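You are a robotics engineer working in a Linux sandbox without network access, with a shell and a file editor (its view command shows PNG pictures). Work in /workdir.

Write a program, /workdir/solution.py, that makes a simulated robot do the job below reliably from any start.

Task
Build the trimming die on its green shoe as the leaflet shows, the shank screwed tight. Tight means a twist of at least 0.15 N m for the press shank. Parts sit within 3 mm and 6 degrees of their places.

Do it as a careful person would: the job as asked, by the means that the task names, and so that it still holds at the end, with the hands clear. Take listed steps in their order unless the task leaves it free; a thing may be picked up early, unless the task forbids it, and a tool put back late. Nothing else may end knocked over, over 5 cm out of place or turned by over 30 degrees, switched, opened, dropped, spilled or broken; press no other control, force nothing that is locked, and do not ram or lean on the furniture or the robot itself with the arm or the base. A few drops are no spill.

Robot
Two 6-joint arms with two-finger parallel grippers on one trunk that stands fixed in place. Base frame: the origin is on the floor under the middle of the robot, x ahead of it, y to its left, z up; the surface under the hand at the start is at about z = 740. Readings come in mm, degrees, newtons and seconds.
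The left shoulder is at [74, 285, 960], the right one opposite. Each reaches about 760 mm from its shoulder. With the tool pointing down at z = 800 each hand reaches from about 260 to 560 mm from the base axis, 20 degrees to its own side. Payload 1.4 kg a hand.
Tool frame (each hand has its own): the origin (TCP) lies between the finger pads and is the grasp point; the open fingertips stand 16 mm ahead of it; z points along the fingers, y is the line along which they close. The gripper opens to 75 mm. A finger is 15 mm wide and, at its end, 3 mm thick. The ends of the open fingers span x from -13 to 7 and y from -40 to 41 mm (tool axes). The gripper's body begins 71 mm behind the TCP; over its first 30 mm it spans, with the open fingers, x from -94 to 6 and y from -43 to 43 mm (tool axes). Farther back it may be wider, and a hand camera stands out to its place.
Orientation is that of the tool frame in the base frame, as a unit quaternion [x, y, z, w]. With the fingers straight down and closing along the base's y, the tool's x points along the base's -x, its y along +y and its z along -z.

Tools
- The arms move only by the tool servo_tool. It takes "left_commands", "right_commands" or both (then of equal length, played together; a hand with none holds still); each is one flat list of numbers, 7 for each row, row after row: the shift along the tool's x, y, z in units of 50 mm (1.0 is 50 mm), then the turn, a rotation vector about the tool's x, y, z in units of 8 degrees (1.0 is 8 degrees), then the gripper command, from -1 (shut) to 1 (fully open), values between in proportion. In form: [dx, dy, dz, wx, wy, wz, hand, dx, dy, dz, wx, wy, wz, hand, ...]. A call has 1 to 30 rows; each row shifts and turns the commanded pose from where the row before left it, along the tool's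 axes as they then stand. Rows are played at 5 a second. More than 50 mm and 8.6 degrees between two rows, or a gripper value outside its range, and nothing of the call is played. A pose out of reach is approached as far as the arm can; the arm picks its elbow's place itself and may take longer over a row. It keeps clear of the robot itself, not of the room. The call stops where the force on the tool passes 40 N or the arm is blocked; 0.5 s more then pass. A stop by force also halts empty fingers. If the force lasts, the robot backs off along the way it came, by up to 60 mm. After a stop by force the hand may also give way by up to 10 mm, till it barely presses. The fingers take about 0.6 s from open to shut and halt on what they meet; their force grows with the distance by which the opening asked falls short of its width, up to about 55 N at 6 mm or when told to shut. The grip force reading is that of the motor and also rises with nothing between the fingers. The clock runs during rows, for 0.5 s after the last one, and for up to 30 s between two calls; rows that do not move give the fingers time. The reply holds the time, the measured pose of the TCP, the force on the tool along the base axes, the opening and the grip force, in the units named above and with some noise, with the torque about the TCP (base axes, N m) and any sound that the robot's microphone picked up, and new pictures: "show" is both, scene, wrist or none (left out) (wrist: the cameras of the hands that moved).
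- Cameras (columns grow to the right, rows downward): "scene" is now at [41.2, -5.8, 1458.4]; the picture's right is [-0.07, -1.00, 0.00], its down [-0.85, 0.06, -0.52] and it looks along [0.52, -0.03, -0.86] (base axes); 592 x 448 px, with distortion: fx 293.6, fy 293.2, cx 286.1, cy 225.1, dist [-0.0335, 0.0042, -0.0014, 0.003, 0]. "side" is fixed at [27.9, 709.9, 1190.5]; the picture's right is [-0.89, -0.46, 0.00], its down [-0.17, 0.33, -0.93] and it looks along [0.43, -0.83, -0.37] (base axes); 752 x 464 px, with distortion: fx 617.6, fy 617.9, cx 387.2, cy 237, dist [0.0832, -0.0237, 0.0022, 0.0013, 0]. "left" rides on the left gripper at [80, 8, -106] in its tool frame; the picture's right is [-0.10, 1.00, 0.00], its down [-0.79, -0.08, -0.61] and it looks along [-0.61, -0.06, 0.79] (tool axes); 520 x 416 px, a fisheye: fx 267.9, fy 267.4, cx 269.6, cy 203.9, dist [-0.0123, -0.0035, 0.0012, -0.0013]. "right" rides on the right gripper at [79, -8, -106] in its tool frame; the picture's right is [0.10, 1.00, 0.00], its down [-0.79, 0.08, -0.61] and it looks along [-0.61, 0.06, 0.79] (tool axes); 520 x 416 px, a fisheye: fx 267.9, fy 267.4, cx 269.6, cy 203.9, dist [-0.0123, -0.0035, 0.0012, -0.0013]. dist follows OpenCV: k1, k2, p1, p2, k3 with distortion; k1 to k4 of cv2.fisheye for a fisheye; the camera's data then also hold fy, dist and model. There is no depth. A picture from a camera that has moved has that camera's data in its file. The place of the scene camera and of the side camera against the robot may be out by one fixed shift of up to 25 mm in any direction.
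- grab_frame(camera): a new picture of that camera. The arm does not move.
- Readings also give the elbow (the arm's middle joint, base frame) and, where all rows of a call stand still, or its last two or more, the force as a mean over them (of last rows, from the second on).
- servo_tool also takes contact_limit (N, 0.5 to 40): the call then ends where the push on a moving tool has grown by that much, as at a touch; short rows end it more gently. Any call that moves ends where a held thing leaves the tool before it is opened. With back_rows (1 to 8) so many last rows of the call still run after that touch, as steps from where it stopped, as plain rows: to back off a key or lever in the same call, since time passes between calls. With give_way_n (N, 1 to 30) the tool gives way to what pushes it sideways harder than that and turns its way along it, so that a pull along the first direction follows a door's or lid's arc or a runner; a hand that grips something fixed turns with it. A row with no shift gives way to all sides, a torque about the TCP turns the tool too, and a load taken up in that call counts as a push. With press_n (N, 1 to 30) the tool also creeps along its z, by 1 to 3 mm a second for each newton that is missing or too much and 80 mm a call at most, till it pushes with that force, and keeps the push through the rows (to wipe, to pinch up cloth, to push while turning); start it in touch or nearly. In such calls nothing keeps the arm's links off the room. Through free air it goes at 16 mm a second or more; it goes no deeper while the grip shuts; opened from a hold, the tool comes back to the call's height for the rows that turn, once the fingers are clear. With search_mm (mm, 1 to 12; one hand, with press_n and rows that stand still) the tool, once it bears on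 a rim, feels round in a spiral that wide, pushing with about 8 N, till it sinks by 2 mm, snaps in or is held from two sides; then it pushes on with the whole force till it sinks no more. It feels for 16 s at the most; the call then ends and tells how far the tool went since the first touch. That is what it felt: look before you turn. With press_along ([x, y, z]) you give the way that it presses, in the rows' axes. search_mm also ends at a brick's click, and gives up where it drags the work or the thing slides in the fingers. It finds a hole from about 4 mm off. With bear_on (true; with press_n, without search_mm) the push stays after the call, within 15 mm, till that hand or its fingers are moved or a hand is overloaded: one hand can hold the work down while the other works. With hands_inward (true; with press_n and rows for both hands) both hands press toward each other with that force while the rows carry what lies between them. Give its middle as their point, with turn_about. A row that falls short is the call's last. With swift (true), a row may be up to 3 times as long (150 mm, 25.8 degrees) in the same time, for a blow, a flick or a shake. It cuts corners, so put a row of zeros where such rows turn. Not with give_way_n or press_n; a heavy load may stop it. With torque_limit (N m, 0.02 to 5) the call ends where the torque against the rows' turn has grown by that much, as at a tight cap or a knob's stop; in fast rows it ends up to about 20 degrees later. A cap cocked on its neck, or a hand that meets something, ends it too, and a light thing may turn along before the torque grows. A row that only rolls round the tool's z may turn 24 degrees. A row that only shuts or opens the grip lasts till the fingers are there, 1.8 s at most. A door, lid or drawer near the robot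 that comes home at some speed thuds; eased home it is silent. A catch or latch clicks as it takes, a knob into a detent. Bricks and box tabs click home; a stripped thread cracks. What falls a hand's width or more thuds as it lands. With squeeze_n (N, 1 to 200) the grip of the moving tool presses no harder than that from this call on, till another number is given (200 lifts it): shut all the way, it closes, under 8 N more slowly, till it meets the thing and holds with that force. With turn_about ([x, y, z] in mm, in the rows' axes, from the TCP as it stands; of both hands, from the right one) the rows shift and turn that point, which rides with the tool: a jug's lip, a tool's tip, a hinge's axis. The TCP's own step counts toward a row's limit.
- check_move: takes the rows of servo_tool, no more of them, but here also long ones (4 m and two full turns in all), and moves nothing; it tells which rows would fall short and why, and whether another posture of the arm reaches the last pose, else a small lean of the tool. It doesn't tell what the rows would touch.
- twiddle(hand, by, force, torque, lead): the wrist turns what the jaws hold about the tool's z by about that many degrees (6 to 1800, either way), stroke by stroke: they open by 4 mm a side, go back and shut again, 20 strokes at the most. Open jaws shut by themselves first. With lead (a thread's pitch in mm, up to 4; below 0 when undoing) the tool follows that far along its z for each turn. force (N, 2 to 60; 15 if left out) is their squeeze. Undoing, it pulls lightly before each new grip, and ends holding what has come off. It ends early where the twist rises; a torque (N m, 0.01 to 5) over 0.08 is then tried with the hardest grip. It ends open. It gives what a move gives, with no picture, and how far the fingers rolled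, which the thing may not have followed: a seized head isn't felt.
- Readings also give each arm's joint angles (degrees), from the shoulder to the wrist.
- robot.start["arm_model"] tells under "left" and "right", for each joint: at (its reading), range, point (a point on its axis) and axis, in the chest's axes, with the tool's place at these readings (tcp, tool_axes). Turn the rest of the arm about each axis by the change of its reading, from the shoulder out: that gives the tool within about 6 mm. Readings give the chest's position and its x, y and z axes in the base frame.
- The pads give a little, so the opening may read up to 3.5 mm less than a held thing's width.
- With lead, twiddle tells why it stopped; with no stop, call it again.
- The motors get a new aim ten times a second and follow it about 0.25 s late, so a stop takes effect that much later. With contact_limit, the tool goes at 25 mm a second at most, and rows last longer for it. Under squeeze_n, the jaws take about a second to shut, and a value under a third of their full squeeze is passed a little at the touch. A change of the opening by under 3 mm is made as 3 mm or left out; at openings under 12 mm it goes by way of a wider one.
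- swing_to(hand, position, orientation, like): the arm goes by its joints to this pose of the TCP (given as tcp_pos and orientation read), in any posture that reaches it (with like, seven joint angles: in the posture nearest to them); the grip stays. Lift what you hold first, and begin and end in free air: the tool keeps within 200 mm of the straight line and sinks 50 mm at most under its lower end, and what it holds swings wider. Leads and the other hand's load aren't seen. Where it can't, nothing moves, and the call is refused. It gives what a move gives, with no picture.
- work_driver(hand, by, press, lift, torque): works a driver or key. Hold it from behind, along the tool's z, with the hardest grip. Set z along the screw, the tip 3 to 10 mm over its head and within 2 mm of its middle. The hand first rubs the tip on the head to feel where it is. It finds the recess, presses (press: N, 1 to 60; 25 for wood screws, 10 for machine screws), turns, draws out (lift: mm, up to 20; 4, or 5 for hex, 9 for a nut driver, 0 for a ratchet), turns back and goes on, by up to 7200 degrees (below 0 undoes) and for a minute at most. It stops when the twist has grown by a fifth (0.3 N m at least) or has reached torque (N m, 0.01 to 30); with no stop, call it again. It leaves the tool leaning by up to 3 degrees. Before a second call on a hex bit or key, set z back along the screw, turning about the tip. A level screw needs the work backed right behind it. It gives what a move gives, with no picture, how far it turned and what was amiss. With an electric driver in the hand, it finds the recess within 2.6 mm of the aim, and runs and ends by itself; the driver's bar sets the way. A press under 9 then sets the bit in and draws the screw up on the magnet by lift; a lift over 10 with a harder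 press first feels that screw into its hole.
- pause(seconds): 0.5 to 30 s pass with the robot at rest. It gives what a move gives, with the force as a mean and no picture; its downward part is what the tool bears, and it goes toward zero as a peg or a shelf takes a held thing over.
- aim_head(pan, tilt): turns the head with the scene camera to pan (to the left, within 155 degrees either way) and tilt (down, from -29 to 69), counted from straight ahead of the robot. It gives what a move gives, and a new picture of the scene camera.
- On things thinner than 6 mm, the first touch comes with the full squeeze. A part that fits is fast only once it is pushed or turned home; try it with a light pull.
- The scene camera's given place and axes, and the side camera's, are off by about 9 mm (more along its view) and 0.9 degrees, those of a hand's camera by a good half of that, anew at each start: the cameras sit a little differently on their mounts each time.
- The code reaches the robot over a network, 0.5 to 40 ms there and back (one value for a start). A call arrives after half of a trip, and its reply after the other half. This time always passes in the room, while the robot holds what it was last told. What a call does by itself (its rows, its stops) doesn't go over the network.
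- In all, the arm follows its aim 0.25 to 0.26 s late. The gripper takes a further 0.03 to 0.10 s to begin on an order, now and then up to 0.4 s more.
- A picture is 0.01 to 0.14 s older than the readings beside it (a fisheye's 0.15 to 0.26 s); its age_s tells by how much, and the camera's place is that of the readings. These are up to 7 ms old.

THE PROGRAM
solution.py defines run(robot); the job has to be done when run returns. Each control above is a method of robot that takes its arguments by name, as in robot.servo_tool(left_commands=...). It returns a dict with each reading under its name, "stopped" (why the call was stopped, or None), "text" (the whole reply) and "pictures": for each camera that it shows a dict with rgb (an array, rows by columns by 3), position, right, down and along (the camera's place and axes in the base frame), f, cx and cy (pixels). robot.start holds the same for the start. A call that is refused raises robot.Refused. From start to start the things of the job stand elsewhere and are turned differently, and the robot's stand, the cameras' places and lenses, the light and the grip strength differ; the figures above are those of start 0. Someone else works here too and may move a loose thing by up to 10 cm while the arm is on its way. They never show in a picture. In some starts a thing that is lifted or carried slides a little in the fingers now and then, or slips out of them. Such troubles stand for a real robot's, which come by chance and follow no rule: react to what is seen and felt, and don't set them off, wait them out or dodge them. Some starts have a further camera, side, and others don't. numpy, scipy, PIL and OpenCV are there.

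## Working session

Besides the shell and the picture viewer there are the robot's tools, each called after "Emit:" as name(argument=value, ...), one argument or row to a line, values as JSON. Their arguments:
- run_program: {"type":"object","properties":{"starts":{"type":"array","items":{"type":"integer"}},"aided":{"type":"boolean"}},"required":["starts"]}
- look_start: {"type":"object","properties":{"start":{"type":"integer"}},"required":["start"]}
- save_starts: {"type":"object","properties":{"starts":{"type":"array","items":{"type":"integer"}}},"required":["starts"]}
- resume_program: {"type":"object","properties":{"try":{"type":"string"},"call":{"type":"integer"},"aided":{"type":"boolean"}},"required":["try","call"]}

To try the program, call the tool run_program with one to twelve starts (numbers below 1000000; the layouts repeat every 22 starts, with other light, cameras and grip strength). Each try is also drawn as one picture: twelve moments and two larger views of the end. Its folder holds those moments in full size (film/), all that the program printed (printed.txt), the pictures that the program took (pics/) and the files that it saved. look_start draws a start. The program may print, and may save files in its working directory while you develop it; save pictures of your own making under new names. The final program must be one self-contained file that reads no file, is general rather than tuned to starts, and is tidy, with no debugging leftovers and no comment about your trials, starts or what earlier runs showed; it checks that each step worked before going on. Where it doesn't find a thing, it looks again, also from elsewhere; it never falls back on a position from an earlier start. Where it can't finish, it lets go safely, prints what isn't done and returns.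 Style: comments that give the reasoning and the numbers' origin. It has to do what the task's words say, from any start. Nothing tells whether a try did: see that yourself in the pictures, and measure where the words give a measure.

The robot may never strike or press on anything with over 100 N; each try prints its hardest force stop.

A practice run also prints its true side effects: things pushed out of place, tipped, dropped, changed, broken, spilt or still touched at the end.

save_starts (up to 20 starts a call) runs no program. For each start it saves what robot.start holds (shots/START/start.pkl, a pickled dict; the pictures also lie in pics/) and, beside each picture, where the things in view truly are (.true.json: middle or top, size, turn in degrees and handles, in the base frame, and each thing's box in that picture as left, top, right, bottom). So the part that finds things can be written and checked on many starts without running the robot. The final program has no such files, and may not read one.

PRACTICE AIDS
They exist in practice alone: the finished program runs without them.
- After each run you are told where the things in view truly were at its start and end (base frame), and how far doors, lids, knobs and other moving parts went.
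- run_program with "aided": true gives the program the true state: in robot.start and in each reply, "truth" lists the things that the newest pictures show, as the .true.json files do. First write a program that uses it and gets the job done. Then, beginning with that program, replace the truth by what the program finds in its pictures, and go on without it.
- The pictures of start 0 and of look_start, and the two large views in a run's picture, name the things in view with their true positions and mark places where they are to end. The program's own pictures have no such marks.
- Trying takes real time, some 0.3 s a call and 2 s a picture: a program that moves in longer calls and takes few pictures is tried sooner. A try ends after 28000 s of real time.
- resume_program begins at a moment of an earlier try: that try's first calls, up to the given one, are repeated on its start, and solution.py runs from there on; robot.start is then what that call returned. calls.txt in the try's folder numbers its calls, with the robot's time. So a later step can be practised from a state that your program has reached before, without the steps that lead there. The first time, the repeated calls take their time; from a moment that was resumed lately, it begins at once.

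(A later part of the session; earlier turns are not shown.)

```bash
cd /workdir && cat src/c_arm.py
```

```text
# ---------------------------------------------------------------------------
# The gripper, in its tool frame. The fingertips and the body are from the robot's
# description; the outline of the fingers and the camera's bracket are from pictures.
# ---------------------------------------------------------------------------

TIP, WIDE_OPEN = 16.0, 75.0
FINGER = np.array([(TIP, -5, 2.2), (-13, -27, 7.5), (-50, -77, 23.1), (-64, -98, 23.1)])  # z, -x end, thickness
FINGER_EDGE = 7.0  # its +x end, which faces the camera
HAND = np.array([box((-98, 8), (-46, 46), (-170, -58)), box((0, 102), (-22, 22), (-134, -104))])


def finger_corners(gap, side):
    return np.array([[(x, side * (gap / 2 + t), z) for x in (FINGER_EDGE, end) for t in (0, thick)]
                     for z, end, thick in FINGER])


def finger_shape(gap):
    """The edges that the hand's camera sees against the room: outer side, inner slope and tip."""
    rows = []
    for side in (-1, 1):
        c = finger_corners(gap, side)
        for a, b in ((c[0, 1], c[1, 1]), (c[1, 1], c[2, 1]), (c[0, 2], 0.2 * c[0, 2] + 0.8 * c[1, 2])):
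            rows.append(edge_rows(np.linspace(a, b, 14)[2:-2], unit(b - a), (1, 0, 0), (0, side, 0), SHARP))
        tip = np.linspace(c[0, 0], c[0, 1], 6)[1:-1] - 2.1 * UP  # its corner is rounded off
        rows.append(edge_rows(tip, (0, 1, 0), (1, 0, 0), (0, 0, 1), SHARP))
    return Shape(rows, [])


def camera_mount(side):
    """The hand camera's nominal pose in the tool frame, as the pictures' data give it."""
    return shift(79.5, 7.4 * side, -106.1) @ rz(5.6 * side) @ ry(-37.76) @ rz(90)


def mask_gripper(shot, mount, gap):
    """Takes the hand's own fingers and body out of a shot, with 2 pixels to spare."""
    pieces = [c[i:i + 2].reshape(-1, 3) for c in (finger_corners(gap, -1), finger_corners(gap, 1)) for i in range(3)]
    pieces += [np.array([(x, y, z) for x in (-90, 9) for y in (y0, y0 + 25) for z in (-60, -170)])
               for y0 in range(-50, 50, 25)]
    own = np.zeros_like(shot.free)
    for points in pieces:
        points = np.r_[points, ((points[:, None] + points) / 2).reshape(-1, 3)]
        uv = shot.lens(carry(inv(mount), points))
        cv2.fillConvexPoly(own, cv2.convexHull(np.round(uv).astype(np.int32)), 1)
    shot.free[cv2.dilate(own, np.ones((5, 5))) > 0] = 0
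    rows, columns = np.indices(own.shape)
    shot.free[np.hypot(columns - shot.centre[0], rows - shot.centre[1]) > LENS_CIRCLE * shot.focus[0]] = 0


LENS_CIRCLE = 1.0  # radians from the view's middle to the black corners of a fisheye picture

# ---------------------------------------------------------------------------
# Calibration. The hand lies degrees away from where the motors read it, so one Kalman
# filter learns both arms' errors from pictures of the shoe, whose place it learns too.
# ---------------------------------------------------------------------------

# For each arm, six numbers of each kind. The means and sigmas come from fitting this model
# to pictures of the shoe from all over the bench.
ARM_ERRORS = (
    ([0] * 6, [0.9, 0.7, 0.7, 2.5, 2.5, 2.8]),                                     # joint offsets
    ([0] * 6, [0.03, 0.03, 0.04, 0.05, 0.05, 0.05]),                               # the rest, at this posture
    ([0, 0.045, -0.03, 0.48, 0.37, 0], [0.001, 0.03, 0.04, 0.15, 0.12, 0.2]),      # sag, degrees a N m
    ([-0.15, -0.04, 0, 0.01, -0.04, -0.03], [0.03] * 6),                           # play, by way of travel
    ([0, 0, 0, 0.04, 0.07, 0], [0.001, 0.001, 0.001, 0.06, 0.06, 0.06]),           # play, by side of the weight
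    ([0] * 6, [3, 3, 6, 0.006, 0.006, 0.006]),                                     # the camera on its mount
    ([0, 0, 3, 0, -0.009, 0], [8, 4, 3, 0.006, 0.006, 0.0001]),                    # the arm on the trunk
)
PER_ARM = 6 * len(ARM_ERRORS)
POSTURE_MEMORY = 40.0  # degrees of joint travel over which the "rest" is forgotten
SHOT_NOISE = spread(0.12, 0.12, 0.12, 0.04, 0.04, 0.04)  # of a camera's pose, from rounded readings


class Calibration:
    def __init__(self):
        means, sigmas = (np.tile(np.ravel([e[i] for e in ARM_ERRORS]), 2) for i in (0, 1))
        self.x, self.P = np.r_[means, 0.0, 0.0, 0.0], np.diag(np.r_[sigmas, 1, 1, 1] ** 2)

    @staticmethod
    def block(side, kind):
        first = (0 if side > 0 else PER_ARM) + 6 * kind
        return slice(first, first + 6)

    def error(self, side, causes):
        """True joint angles less the read ones, given what each of the first five kinds goes with."""
        return sum(self.x[self.block(side, k)] * cause for k, cause in enumerate(causes))

    def mount(self, side):
        return camera_mount(side) @ step_pose(self.x[self.block(side, 5)])

    def stand(self, side):
        """Takes the frame in which the arm reads its pose to the room's."""
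        return shift(*arm_base(side)) @ step_pose(self.x[self.block(side, 6)]) @ shift(*-arm_base(side))

    def camera(self, side, q, causes):
        return self.stand(side) @ tool_pose(side, q + self.error(side, causes)) @ self.mount(side)

    def shoe(self):
        return shift(*self.x[-3:-1], SHOE_TOP) @ rz(self.x[-1])

    def set_shoe(self, T, mm, degrees):
        self.x[-3:] = *T[:2, 3], heading(T[:3, 0])
        self.P[-3:], self.P[:, -3:] = 0, 0
        self.P[-3:, -3:] = np.diag([mm, mm, degrees]) ** 2

    def travelled(self, side, degrees):
        rest, keep = self.block(side, 1), math.exp(-degrees / POSTURE_MEMORY)
        self.x[rest] *= keep
        self.P[rest] *= keep
        self.P[:, rest] *= keep
        self.P[rest, rest] += (1 - keep ** 2) * np.diag(ARM_ERRORS[1][1]) ** 2

    def camera_slopes(self, side, q, causes):
        """The camera's step, in its own axes, for a unit of each state."""
        G = np.zeros((6, len(self.x)))
        J = step_in(inv(self.mount(side))) @ jacobian(side, q + self.error(side, causes))
        for k, cause in enumerate(causes):
            G[:, self.block(side, k)] = J * cause
        G[:, self.block(side, 5)] = np.eye(6)
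        G[:, self.block(side, 6)] = step_in(inv(self.camera(side, q, causes)) @ shift(*arm_base(side)))
        return G

    def learn(self, fit, G, noise):
        """Takes in a fit whose shape steps by G for a unit of each state, unless it is too strange."""
        change, P, surprise = kalman(self.P, fit.rows @ G, fit.values,
                                     np.eye(len(fit.rows)) + fit.rows @ noise @ fit.rows.T)
        if surprise < 40:
            self.x, self.P = self.x + change, P
        return surprise < 40

    def learn_from_shoe(self, shot, blockers=()):
        to_shoe = step_in(inv(self.shoe()) @ shot.T)
        G = -to_shoe @ self.camera_slopes(*shot.taken)
        G[:2, -3:-1], G[5, -1] = self.shoe()[:2, :2].T, np.pi / 180
        noise = to_shoe @ SHOT_NOISE @ to_shoe.T
        fit = Fit(shot, SHOE, self.shoe(), G @ self.P @ G.T + noise, blockers)
        fit.used = fit.score > 0.4 and fit.count > 50 and self.learn(fit, G, noise)
        shot.T = self.camera(*shot.taken)
        return fit

    def learn_from_fingers(self, arm, shot):
        mount = self.mount(arm.side)
        G = np.zeros((6, len(self.x)))
        G[:, self.block(arm.side, 5)] = -step_in(mount)
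        noise = spread(0.4, 0.15, 0.4, 0.3, 0.3, 0.3)
        fit = Fit(Shot(shot.picture, np.eye(4)), finger_shape(arm.gap), inv(mount), G @ self.P @ G.T + noise)
        return fit.score > 0.5 and self.learn(fit, G, noise)


# ---------------------------------------------------------------------------
# Moving an arm
# ---------------------------------------------------------------------------

# The joints are springs with friction. These figures come from comparing commands with readings.
GIVE = np.degrees([1 / 80, 1 / 80, 1 / 80, 1 / 10, 1 / 10, 1 / 10])  # degrees for a N m
LAG = np.array([0.27, 0.21, 0.2, 0.35, 0.45, 0.42])  # degrees by which a moving joint trails its command
LAG_BY_LOAD = np.array([0, 0.07, 0.065, 0.13, 0.13, 0])  # and so many more for each N m that it bears
STILL = np.array([0.03, 0.06, 0.06, 0.08, 0.1, 0.15])  # joint moves too small to be worth making
ROW_MM, ROW_DEGREES, ROWS_PER_CALL = 44.0, 7.6, 30  # a little under the limits of servo_tool
ROW_UNITS = np.repeat([50.0, math.radians(8)], 3)


class Arm:
    def __init__(self, robot, name, calibration):
        self.robot, self.name, self.side, self.calibration = robot, name, SIDES[name], calibration
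        self.q, self.grip, self.stop = None, 1.0, None
        self.load = (0.0, np.zeros(3))  # newtons that pull the tool down (a push counts below 0), and where
        self.way = np.zeros(6)  # for each joint, which way it last ran
        self.lag = LAG.copy()
        self.doubt = np.tile(np.diag([0.3, 0.08]) ** 2, (6, 1, 1))  # covariance of each joint's aim and lag
        self.read(robot.start)
        self.aim = self.q.copy()  # the joint angles of the commanded pose, which is never reported

    def read(self, reply):
        reading = lambda key: np.array(reply[f"{self.name}_{key}"], float)
        T = pose(Rotation.from_quat(reading("orientation")).as_matrix(), reading("tcp_pos"))
        q = np.delete(reading("joint angles"), 2)
        # The pose and the joint angles are both rounded; blend them by their precision.
        J, miss = jacobian(self.side, q), step_of(inv(tool_pose(self.side, q)) @ T)
        q = q + kalman(0.04 ** 2 * np.eye(6), J, miss, spread(0.1, 0.1, 0.1, 0.07, 0.07, 0.07))[0]
        if self.q is not None:
            self.calibration.travelled(self.side, norm(q - self.q))
        self.q, self.reply = q, reply
        self.gap, self.force = float(reading("finger_gap")), reading("ft_force")

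    def strain(self, q, way):
        """What the calibration's errors go with, and how far the command has to lead the joints."""
        extra = joint_torques(self.side, q, [(6, *self.load)])
        torque = joint_torques(self.side, q, LINK_WEIGHTS) + extra
        lead = way * (self.lag + LAG_BY_LOAD * abs(torque)) - GIVE * extra
        return np.array([np.ones(6), np.ones(6), torque, way, np.tanh(torque / 0.03)]), lead

    def state(self):
        return self.side, self.q, self.strain(self.q, self.way)[0]

    def joints(self):
        return self.q + self.calibration.error(self.side, self.state()[2])

    def links(self, q):
        stand = self.calibration.stand(self.side)
        return [stand @ F for F in links(self.side, q)]

    def joints_for(self, T):
        return joints_for(self.side, inv(self.calibration.stand(self.side)) @ T)

    def tool(self):
        return self.links(self.joints())[6]

    def play(self, aims, rest=0, **options):
        """Sends one row for each set of commanded joint angles, then rows that stand still."""
        poses = tool_pose(self.side, np.vstack([self.aim, *aims]))
        rows = []
        for whole in inv(poses[:-1]) @ poses[1:]:
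            step = step_of(whole)
            count = math.ceil(max(norm(step[:3]) / 49.5, math.degrees(norm(step[3:])) / 8.5, 0.1))
            parts = steps_poses(np.linspace(0, step, count + 1))
            rows += [np.r_[step_of(part) / ROW_UNITS, self.grip] for part in inv(parts[:-1]) @ parts[1:]]
        rows += [np.r_[np.zeros(6), self.grip]] * rest
        for first in range(0, len(rows), ROWS_PER_CALL):
            commands = np.ravel(rows[first:first + ROWS_PER_CALL]).tolist()
            self.read(self.robot.servo_tool(**{f"{self.name}_commands": commands}, **options))
            if self.reply["stopped"] or any("out of reach" in key for key in self.reply):
                self.stop = self.reply["stopped"] or "out of reach"
                self.read(self.robot.pause(seconds=1.0))
                self.aim, self.doubt[:, 0, 0] = self.q.copy(), 9  # the robot now aims near where it stands
                return False
        self.aim = np.array(aims[-1]) if len(aims) else self.aim
        return True

    def follow(self, path, pace=1.0, rest=0, free=True, **options):
        """Moves along straight lines between true joint angles, at that share of the top speed."""
        path = np.vstack([self.joints(), *path])
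        fine = np.vstack([path[:1]] + [np.linspace(a, b, 13)[1:] for a, b in zip(path, path[1:])])
        poses = tool_pose(self.side, fine)
        steps = inv(poses[:-1]) @ poses[1:]
        length = np.r_[0, np.cumsum(np.maximum(norm(steps[:, :3, 3]) / ROW_MM, np.degrees(
            Rotation.from_matrix(steps[:, :3, :3]).magnitude()) / ROW_DEGREES) + 1e-9)]
        # Short rows at both ends keep the arm from overshooting and leave room for the lag.
        count = math.ceil(length[-1] / pace + 1.3)
        speeds = np.minimum(1, np.minimum(0.4 + 0.4 * np.arange(count), 0.3 + 0.35 * np.arange(count)[::-1]) / pace)
        marks = np.cumsum(speeds) / speeds.sum() * length[-1]
        way, turned, aims, run = self.way, path[0], [], np.zeros(6)
        for q in np.array([np.interp(marks, length, column) for column in fine.T]).T:
            turning = abs(q - turned) > STILL
            run = np.where(turning, np.where(np.sign(q - turned) == way, run, 0) + abs(q - turned), run)
            way, turned = np.where(turning, np.sign(q - turned), way), np.where(turning, q, turned)
            causes, lead = self.strain(q, way)
            aims.append(q - self.calibration.error(self.side, causes) + lead)
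        done = self.play(aims, rest, **options)
        self.way = way
        self.doubt += np.diag([0.02, 0.003]) ** 2 * (1 + norm(path[-1] - path[0]))
        if done and free and rest:
            self.learn_lead(path[-1] - self.joints(), run > 0.5)
        return done

    def learn_lead(self, miss, ran):
        """In free air a joint that has run some way ends on its mark, and any other within its lag of it."""
        for j in range(6):
            H, noise = ([1, self.way[j]], 0.2) if ran[j] else ([1, 0], 0.7)
            if abs(miss[j]) > 1.5:
                self.doubt[j, 0, 0] += miss[j] ** 2
            change, self.doubt[j], _ = kalman(self.doubt[j], np.array([H]), miss[[j]], noise ** 2)
            self.aim[j] -= change[0]
            self.lag[j] += change[1]

    def glide(self, T, pace=1.0, rest=0, **options):
        """Moves the tool along a straight line."""
        start = self.tool()
        step = step_of(inv(start) @ T)
        count = math.ceil(norm(step[:3]) / 15 + 0.01)
        path = self.joints_for(start @ steps_poses(np.linspace(0, step, count + 1)[1:]))
        return np.isfinite(path).all() and self.follow(path, pace, rest, **options)

    def set_opening(self, gap):
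        """The fingers follow with the next rows."""
        self.grip = float(np.clip(2 * gap / WIDE_OPEN - 1, -1, 1))

    def shoot(self):
        picture = self.robot.grab_frame(camera=self.name)["pictures"][self.name]
        shot = Shot(picture, self.calibration.camera(*self.state()))
        shot.taken = self.state()
        mask_gripper(shot, self.calibration.mount(self.side), self.gap)
        return shot
```

```bash
cd /workdir && cat src/d_space.py src/e_parts.py src/f_find.py src/g_plan.py src/h_job.py
```

```text
# ---------------------------------------------------------------------------
# Clearance and routes
# ---------------------------------------------------------------------------


def hand_balls(gap):
    """The gripper as balls (x, y, z, radius), close enough together that no pin fits between."""
    balls = []
    for z in np.r_[TIP - 1.2, 11, 6, 0, np.arange(-7, -60, -8.0)]:
        end, thick = (np.interp(-z, -FINGER[:, 0], FINGER[:, k]) for k in (1, 2))
        r = thick / 2
        xs = np.linspace(FINGER_EDGE - 0.8 * r, end + r, max(3, round((FINGER_EDGE - end) / (5 + r))))
        balls += [(x, side * (gap / 2 + r), z, r) for x in xs for side in (-1, 1)]
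    balls += [(x, y, -76, 18) for x in np.linspace(-82, -9, 4) for y in np.linspace(-32, 32, 4)]
    balls += [(-44, 0, z, 36) for z in (-105, -135, -166)]
    balls += [(x, 0, -122, 12) for x in (0, 22, 44, 66)] + [(88, y, -119, 17) for y in (-8, 8)]
    return np.array(balls)


def ball_clearance(solids, T, balls):
    return (distance_to(solids, carry(T, balls[:, :3])) - balls[:, 3]).min(-1)


def arm_clearance(arm, q, solids, balls):
    """The least room around the hand's balls, and around the wrist and forearm (45 mm thick)."""
    F = arm.links(q)
    wrist, elbow = F[3][..., :3, 3], F[2][..., :3, 3]
    limb = np.stack([F[4][..., :3, 3], wrist, 0.7 * wrist + 0.3 * elbow, 0.4 * wrist + 0.6 * elbow], -2)
    return np.minimum(ball_clearance(solids, F[6], balls), distance_to(solids, limb).min(-1) - 45)


def travel(a, b):
    """The effort of a joint move, in degrees of the big joints."""
    return norm((a - b) * (1, 1, 1, 0.6, 0.6, 0.4))


def route(arm, goal, solids, balls, margin=14.0):
    """Joint angles that take the arm to the goal and pass the solids by the margin, or None."""
    def clear(a, b, room_at_ends):
        moves = carry(arm.links(np.array([a, (a + b) / 2, b]))[6], balls[::4, :3])
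        count = int(norm(np.diff(moves, axis=0)).max(1).sum() / 16) + 3
        t = np.linspace(0, 1, count)
        # Next to an end that is tight itself, only ask that the room opens up on the way.
        wanted = np.minimum(margin, np.minimum(room_at_ends[0] + 2 * t * count, room_at_ends[1] + 2 * (1 - t) * count))
        return all((arm_clearance(arm, a + t[part, None] * (b - a), solids, balls) > wanted[part] - 1).all()
                   for part in (slice(count // 2 % 4, None, 4), slice(None)))

    def ways_up(q):
        T, room = arm.links(q)[6], arm_clearance(arm, q, solids, balls)
        inward = unit((arm_base(arm.side) - T[:3, 3]) * (1, 1, 0))
        offsets = np.array([UP * up + inward * back for up, back in
                            ((35, 0), (80, 0), (80, 60), (140, 0), (140, 100), (210, 60), (210, 180), (40, 120))])
        raised = arm.joints_for(shift(*offsets.T) @ T)
        return [(q, room)] + [(v, margin) for v in raised[joint_room(raised) > 1] if clear(q, v, (room, margin))]

    start = arm.joints()
    ends = arm_clearance(arm, np.array([start, goal]), solids, balls)
    if clear(start, goal, ends):
        return [goal]
    ups, downs = ways_up(start), ways_up(goal)
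    pairs = sorted(((a, b) for a in ups for b in downs),
                   key=lambda p: travel(start, p[0][0]) + travel(p[0][0], p[1][0]) + travel(p[1][0], goal))
    for (a, room_a), (b, room_b) in pairs:
        if clear(a, b, (room_a, room_b)):
            return [a, b, goal]
    for (a, room_a), (b, room_b) in pairs[::-1]:
        over = np.r_[(a[0] + b[0]) / 2, 0, 85, 80, (a[4:] + b[4:]) / 2]  # drawn in and high up
        if clear(a, over, (room_a, margin)) and clear(over, b, (margin, room_b)):
            return [a, over, b, goal]
    return None


def tilted(yaw, pitch, roll=0.0):
    """A tool pointing down, turned by yaw, its fingers swung away from the camera's side by pitch."""
    return rz(yaw) @ ry(-np.asarray(pitch, float)) @ rx(roll) @ DOWN


def viewpoints(arm, target, ranges, aside=15.0, count=1500):
    """Random postures whose camera has the target well clear of the fingers; with the camera's places."""
    rng = np.random.default_rng(1)
    towards = heading(target - arm_base(arm.side))
    T = tilted(towards + rng.uniform(-115, 115, count), rng.uniform(-40, 50, count), rng.uniform(-30, 30, count))
    camera = T @ arm.calibration.mount(arm.side)
    sight = camera @ ry(rng.uniform(-aside, aside, count)) @ rx(rng.uniform(18, 28, count))
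    eyes = target - sight[:, :3, 2] * rng.uniform(*ranges, (count, 1))
    q = arm.joints_for(moved_to(T, eyes - camera[:, :3, 3]))
    good = joint_room(q) > 6
    return q[good], eyes[good]
# ---------------------------------------------------------------------------
# The parts. Each has its origin in its middle and z up as it is built in. The sizes
# were measured by fitting these shapes to pictures from the hand cameras.
# ---------------------------------------------------------------------------

TABLE_TOP, MAT_TOP, SHOE_TOP = 740.0, 752.0, 784.0
DOWEL_PLACES = [(x, y) for x in (-38, 38) for y in (-25, 25)]
PILLAR_PLACES = [(-76, 0), (76, 0)]
SHOE = Shape([prism(oblong((-105, 105), (-54.9, 54.9)), (-31, 0), step=7),
              prism(oval(30.5, 10.7), (-31, 0), hole=True),
              *[prism(oval(6.2, x=x, y=y), (-31, 0), hole=True) for x, y in DOWEL_PLACES],
              *[prism(oval(8.2, x=x, y=y), (-31, 0), hole=True) for x, y in PILLAR_PLACES]],
             [box((-105, 105), (-55, 55), (-32, 0))])  # its origin is on its top


def tube(radius, height, bore=0.0):
    return turned([(radius, -height / 2), (radius, height / 2)], (bore, bore))


def plate(thickness, opening, hole):
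    z = (-thickness / 2, thickness / 2)
    return Shape([prism(oblong((-96, 96), (-22.9, 22.9)), z, step=6), prism(oval(*opening), z, hole=True),
                  *[prism(oval(hole, x=x), z, hole=True) for x, _ in PILLAR_PLACES]], [box((-96, 96), (-23, 23), z)])


def die_block():
    z, notch = (-9, 9), oval(32, 11.6, y=19, start=0, end=-181)
    return Shape([prism(np.r_[[(-52, 19.2), (-52, -19.2), (52, -19.2), (52, 19.2)], notch], z),
                  *[prism(oval(6.8, x=x, y=-5.5), z, hole=True) for x in (-38, 38)]],
                 [box((-52, 52), (-19.3, 7.5), z),
                  *[hull([(end * x, y, h) for x, y in ((12, 7.5), (27, 12), (32, 19.3), (52, 19.3), (52, 0), (12, 0))
                          for h in z]) for end in (-1, 1)]])


def punch():
    blade, head, stud = (-25, 16), (16, 25), (25, 37)
    return Shape([prism(oval(30, 10), blade), prism(oblong((-36.3, 36.3), (-15.4, 15.4)), head), prism(oval(4.5), stud)],
                 [drum(30, blade, 10), box((-36.3, 36.3), (-15.4, 15.4), head), drum(4.7, stud)])


def grips(width, face, middles, pitches=range(-96, 97, 6), rolls=(0,), base=np.eye(4)):
    """Ways to close the jaws along y on a face (x range, z range), with a pad's middle near one of the
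    given (x, z): the tool's poses in the part's frame, the width, and a cost for a weak or skew hold."""
    k, ahead, pitch, roll = (v.ravel() for v in np.meshgrid(range(len(middles)), (4, 8, 12), pitches, rolls))
    x, z = np.array(middles, float)[k].T
    G = shift(x, 0, z) @ rx(roll) @ tilted(0, pitch) @ shift(z=-ahead)
    points = np.array([(u, 0, v) for u in np.arange(face[0][0], face[0][1] + 0.1, 2) for v in np.arange(*face[1], 1.0)])
    across, _, along = np.moveaxis(carry(inv(G), points + 0.5 * UP), -1, 0)
    on = ((-14 < along) & (along < TIP - 1) & (across < FINGER_EDGE - 1)
          & (across > np.interp(-along, -FINGER[:, 0], FINGER[:, 1]) + 1))
    count = on.sum(1) + 1e-9
    scatter = sum((on * v ** 2).sum(1) / count - ((on * v).sum(1) / count) ** 2 for v in (across, along))
    span = np.sqrt(12 * np.maximum(scatter, 0))  # the length of a line of contact that resists twisting as well
    cost = (12 / np.maximum(span, 1)) ** 2 + (ahead / 12) ** 3 + (roll / 5) ** 2 + (x / 10) ** 2 + (pitch / 70) ** 2
    good = span > 5.5
    return base @ G[good], np.full(good.sum(), width), cost[good]


class Kind:
    """What is known about one kind of part, and the seats (poses in the shoe's frame) that it goes to."""

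    def __init__(self, name, shape, ways, seats, lead, turns=24, flips=False):
        self.name, self.shape, self.seats = name, shape, seats
        self.grips, self.widths, self.costs = (np.concatenate(column) for column in zip(*ways))
        self.lead = lead  # how far above its seat it first meets what guides it
        self.round = turns > 2
        self.spins = rz(np.arange(turns) * 360 / turns)
        self.likes = np.concatenate([self.spins, self.spins @ rx(180)]) if flips else self.spins
        points = shape.edges[shape.edges[:, 12] != RIM, :3]
        _, picks = np.unique(np.round(points / 7), axis=0, return_index=True)
        self.points, self.corners = points[picks], points[ConvexHull(points).vertices]


def seats(places, z):
    return [shift(x, y, z) for x, y in places]


def round_grips(radius, z, middles):
    return [grips(2 * radius, ((0, 0), z), [(0, m) for m in middles])]


def flat_grips(width, x, z, middles, y=0.0):
    return [grips(width, ((-x, x), z), middles, range(-66, 67, 6), (-12, -8, -4, 0, 4, 8, 12), shift(y=y))]


PIN = Kind("dowel pin", turned([(5.3, -22), (5.8, -21), (5.8, 21), (5.3, 22)]), round_grips(6, (-21, 21), (8, 12, 16)),
           seats(DOWEL_PLACES, 0), 22, flips=True)
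BLOCK = Kind("die block", die_block(), flat_grips(27.6, 16, (-9, 9), [(0, 2), (0, 6)], -5.5),
             [rz(turn) @ shift(0, -19.5, 9) for turn in (0, 180)], 22, turns=1)
PILLAR = Kind("guide pillar", tube(7.8, 122), round_grips(8, (-60, 60), (15, 30, 45, 54)), seats(PILLAR_PLACES, 35), 26)
COLLAR = Kind("stop collar", tube(12.9, 23.6, 8.6), round_grips(13, (-12, 12), (0, 4, 8)),
              seats(PILLAR_PLACES, 12), 96, flips=True)
STRIPPER = Kind("stripper plate", plate(8, (33.8, 13.8), 9.2), flat_grips(46, 30, (-4, 4), [(x, z) for x in (-8, 0, 8) for z in (0, 3)]),
                [shift(z=28)], 72, turns=2)
SPRING = Kind("die spring", tube(13.5, 27.4, 8.6), round_grips(13.5, (-14, 14), (0, 4, 8)),
              seats(PILLAR_PLACES, 46), 64, flips=True)
PLATE = Kind("punch plate", plate(10, (32, 12.2), 11.7), flat_grips(46, 30, (-5, 5), [(x, z) for x in (-8, 0, 8) for z in (0, 3)]),
             [shift(z=65)], 36, turns=2)
BUSH = Kind("guide bush", turned([(11.2, -8.8), (11.2, 0), (14.3, 0), (14.3, 8.8)], (8.7, 8.7)),
            round_grips(14.4, (0, 9), (2, 4.5, 7)), seats(PILLAR_PLACES, 70), 35)
PUNCH = Kind("punch", punch(), flat_grips(31, 30, (16, 25), [(x, z) for x in (-8, 0, 8) for z in (21, 24, 27)]),
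             [shift(z=54)], 41, turns=2)
SHANK = Kind("press shank", turned([(12, -19.3), (12, 3.7), (9.7, 4.2), (12, 13.4), (12, 19.3)], (4.8, 0)),
             round_grips(12, (-19, 19), (-4, 2, 8)), [shift(z=98.3)], 12)
KINDS = [PIN, BLOCK, PILLAR, COLLAR, STRIPPER, SPRING, PLATE, BUSH, PUNCH, SHANK]  # in the leaflet's order


class Part:
    def __init__(self, kind, T, cov=None):
        self.kind, self.T, self.cov = kind, T, spread(2, 2, 1, 1, 1, 2) if cov is None else cov
        self.seat = None  # its pose in the shoe's frame, once it is built in

    def solids(self):
        return placed(self.T, self.kind.shape.solids)
# ---------------------------------------------------------------------------
# Finding things
# ---------------------------------------------------------------------------

BENCH_X, BENCH_Y = (150.0, 830.0), (-620.0, 620.0)  # what the two arms can reach of the bench


def plan_grid(cell, z):
    x, y = np.meshgrid(np.arange(*BENCH_X, cell), np.arange(*BENCH_Y, cell), indexing="ij")
    return np.dstack([x, y, np.full_like(x, z)])


def find_shoe(shot):
    """The shoe is the greenest patch of its size, greener than the mat around it; its edges then fix it."""
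    cell = 4.0
    grid = plan_grid(cell, SHOE_TOP)
    light = np.log(sample(shot.rgb, shot.pixel(grid)).astype(np.float32) + 12)
    green = light[..., 1] - (light[..., 0] * 2 + light[..., 2]) / 3
    span = np.arange(-140, 141, cell)
    best = (-1.0,)
    for yaw in range(0, 180, 6):
        local = abs(np.dstack(np.meshgrid(span, span, indexing="ij")) @ rz(yaw)[:2, :2])
        inside, around = (local < (105, 55)).all(2), (local < (125, 75)).all(2)
        scores = cv2.filter2D(green, -1, inside / inside.sum() - 0.7 * (around ^ inside) / (around ^ inside).sum())
        best = max(best, (scores.max(), yaw, *grid.reshape(-1, 3)[scores.argmax()]))
    return Fit(shot, SHOE, shift(*best[2:]) @ rz(best[1]), spread(9, 9, 3, 1, 1, 5))
# ---------------------------------------------------------------------------
# Choosing grasps
# ---------------------------------------------------------------------------

JAW_ROOM = 6.0  # between a part and each open finger: three times the arm's usual miss
HOVER = 45.0  # above a grasp, from where the camera still sees the part's foot


def raised(arm, T, height):
    """Joint angles for tool poses lifted by that much, and drawn in a little where the arm is at full stretch."""
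    q = arm.joints_for(shift(z=height) @ T)
    inward = unit((arm_base(arm.side) - T[..., :3, 3]) * (1, 1, 0)) * 0.4 * height + UP * height
    return np.where(joint_room(q)[..., None] > 2, q, arm.joints_for(shift(*np.moveaxis(inward, -1, 0)) @ T))


class Stances:
    """How an arm can stand to hold a part at pose T: for each grip, a cost for each pose that looks alike.

    The hand has to come and go straight from above, and to reach as far as rise above T too.
    """

    def __init__(self, arm, kind, T, solids, rise, likes, grips=None, widths=None):
        self.arm, self.kind, self.poses = arm, kind, T @ likes
        grips, widths = (kind.grips, kind.widths) if grips is None else (grips, widths)
        self.tools = self.poses @ grips[:, None]
        self.solids = np.concatenate([solids, placed(T, kind.shape.solids)])
        self.gaps = np.minimum(widths + 2 * JAW_ROOM, WIDE_OPEN)
        self.q = arm.joints_for(self.tools)
        room = np.where(self.tools[..., 2, 2] < 0.2, joint_room(self.q), -1)  # never from below
        near = room > 1
        room[near] = np.minimum(room[near], joint_room(arm.joints_for(shift(z=rise) @ self.tools[near])))
        self.costs = np.where(room > 1, 6 / np.maximum(room, 1), np.inf)
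        self.checked = np.zeros(len(grips), bool)

    def check(self, rows):
        """Adds the cost of tight room to those grips; this is the slow part, so it is done on demand."""
        for gap in np.unique(self.gaps[rows]):
            chosen = np.zeros(len(self.checked), bool)
            chosen[rows] = ~self.checked[rows] & (self.gaps[rows] == gap)
            self.checked |= chosen
            at = np.nonzero(chosen[:, None] & np.isfinite(self.costs))
            if not len(at[0]):
                continue
            balls = hand_balls(gap)
            room = distance_to(self.solids, carry(self.tools[at], balls[:, :3])) - balls[:, 3]
            # An error of the hand's angle counts for more the farther a ball is from the fingertips.
            room = (room / (1 + norm(balls[:, :3] - TIP * UP) / 70)).min(1)
            self.costs[at] += np.where(room > 1.0, (3 / np.maximum(room, 1.0)) ** 2, np.inf)

    def best(self):
        return self.costs.min(1)


def best_grip(costs, *stances):
    """The grip with the least cost over some stances: (cost, its number)."""
    while True:
        total = costs + sum(s.best() for s in stances)
        order = np.argsort(total)[:24]
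        order = order[np.isfinite(total[order])]
        if not len(order):
            return np.inf, None
        if all(s.checked[order[0]] for s in stances):
            return total[order[0]], order[0]
        for s in stances:
            s.check(order)
# ---------------------------------------------------------------------------
# The job
# ---------------------------------------------------------------------------

PARK = np.array([-60.0, 5, 80, 80, 90, 0])  # swung out to the arm's own side, out of the head camera's view


class Trouble(Exception):
    """A step has not gone as planned."""


class Job:
    def __init__(self, robot):
        self.robot, self.calibration = robot, Calibration()
        self.arms = [Arm(robot, name, self.calibration) for name in SIDES]
        self.parts, self.fixtures = [], np.zeros((0, FACES, 4))
        self.held, self.in_hand = None, None  # the part in the jaws, and its pose in the tool frame

    def solids(self, *without):
        return np.concatenate([self.fixtures, placed(self.calibration.shoe(), SHOE.solids)]
                              + [part.solids() for part in self.parts if part not in without])

    def take_turn(self, arm):
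        """Only one arm is over the bench at a time."""
        for other in self.arms:
            if other is not arm and abs(other.q - PARK).max() > 10:
                self.go(other, PARK, 0)

    def go(self, arm, q, rest=3):
        balls = hand_balls(WIDE_OPEN * (arm.grip + 1) / 2 if self.held is None else arm.gap)
        if self.held:
            points = carry(self.in_hand, self.held.kind.points)
            balls = np.r_[balls, np.c_[points, np.zeros(len(points))]]
        path = route(arm, q, self.solids(self.held), balls)
        if path is None:
            raise Trouble("no clear way for the arm")
        if not arm.follow(path, 0.7 if self.held else 1.0, rest):
            raise Trouble(f"the arm was stopped: {arm.stop}")

    def look(self, arm):
        """A picture from the hand, which also serves to calibrate if the shoe is in it."""
        shot = arm.shoot()
        if self.held:
            self.held.T = arm.tool() @ self.in_hand
        shot.shoe = self.calibration.learn_from_shoe(
            shot, np.concatenate([self.fixtures] + [part.solids() for part in self.parts]))
        for part in self.parts:
            if part.seat is not None:
                part.T = self.calibration.shoe() @ part.seat
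        if self.held:
            self.held.T = arm.tool() @ self.in_hand
        return shot

    def calibrate(self, arm, solids):
        """Eight pictures of the shoe from postures as different as can be; two of them also show the fingers."""
        self.take_turn(arm)
        shoe = self.calibration.shoe()[:3, 3]
        q, eyes = viewpoints(arm, shoe, (200, 430), 25)
        good = ((arm_clearance(arm, q, solids, hand_balls(WIDE_OPEN)) > 15)
                & (angle(eyes - shoe, UP) < 52) & (eyes[:, 0] < shoe[0] + 40))
        q, eyes = q[good], eyes[good]
        chosen = [np.argmin(angle(eyes - shoe, UP) + abs(norm(eyes - shoe) - 300) / 5)]
        while len(chosen) < 8:
            chosen.append(norm(q[:, None] - q[chosen]).min(1).argmax())
        for count in range(8):
            k = min(chosen, key=lambda k: travel(q[k], arm.q)) if count else chosen[0]
            chosen.remove(k)
            arm.set_opening(20 if count == 1 else WIDE_OPEN)
            self.go(arm, q[k])
            shot = arm.shoot()
            if count < 2:
                self.calibration.learn_from_fingers(arm, shot)
                shot.T = self.calibration.camera(*shot.taken)
            self.calibration.learn_from_shoe(shot)
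            yield shot
```

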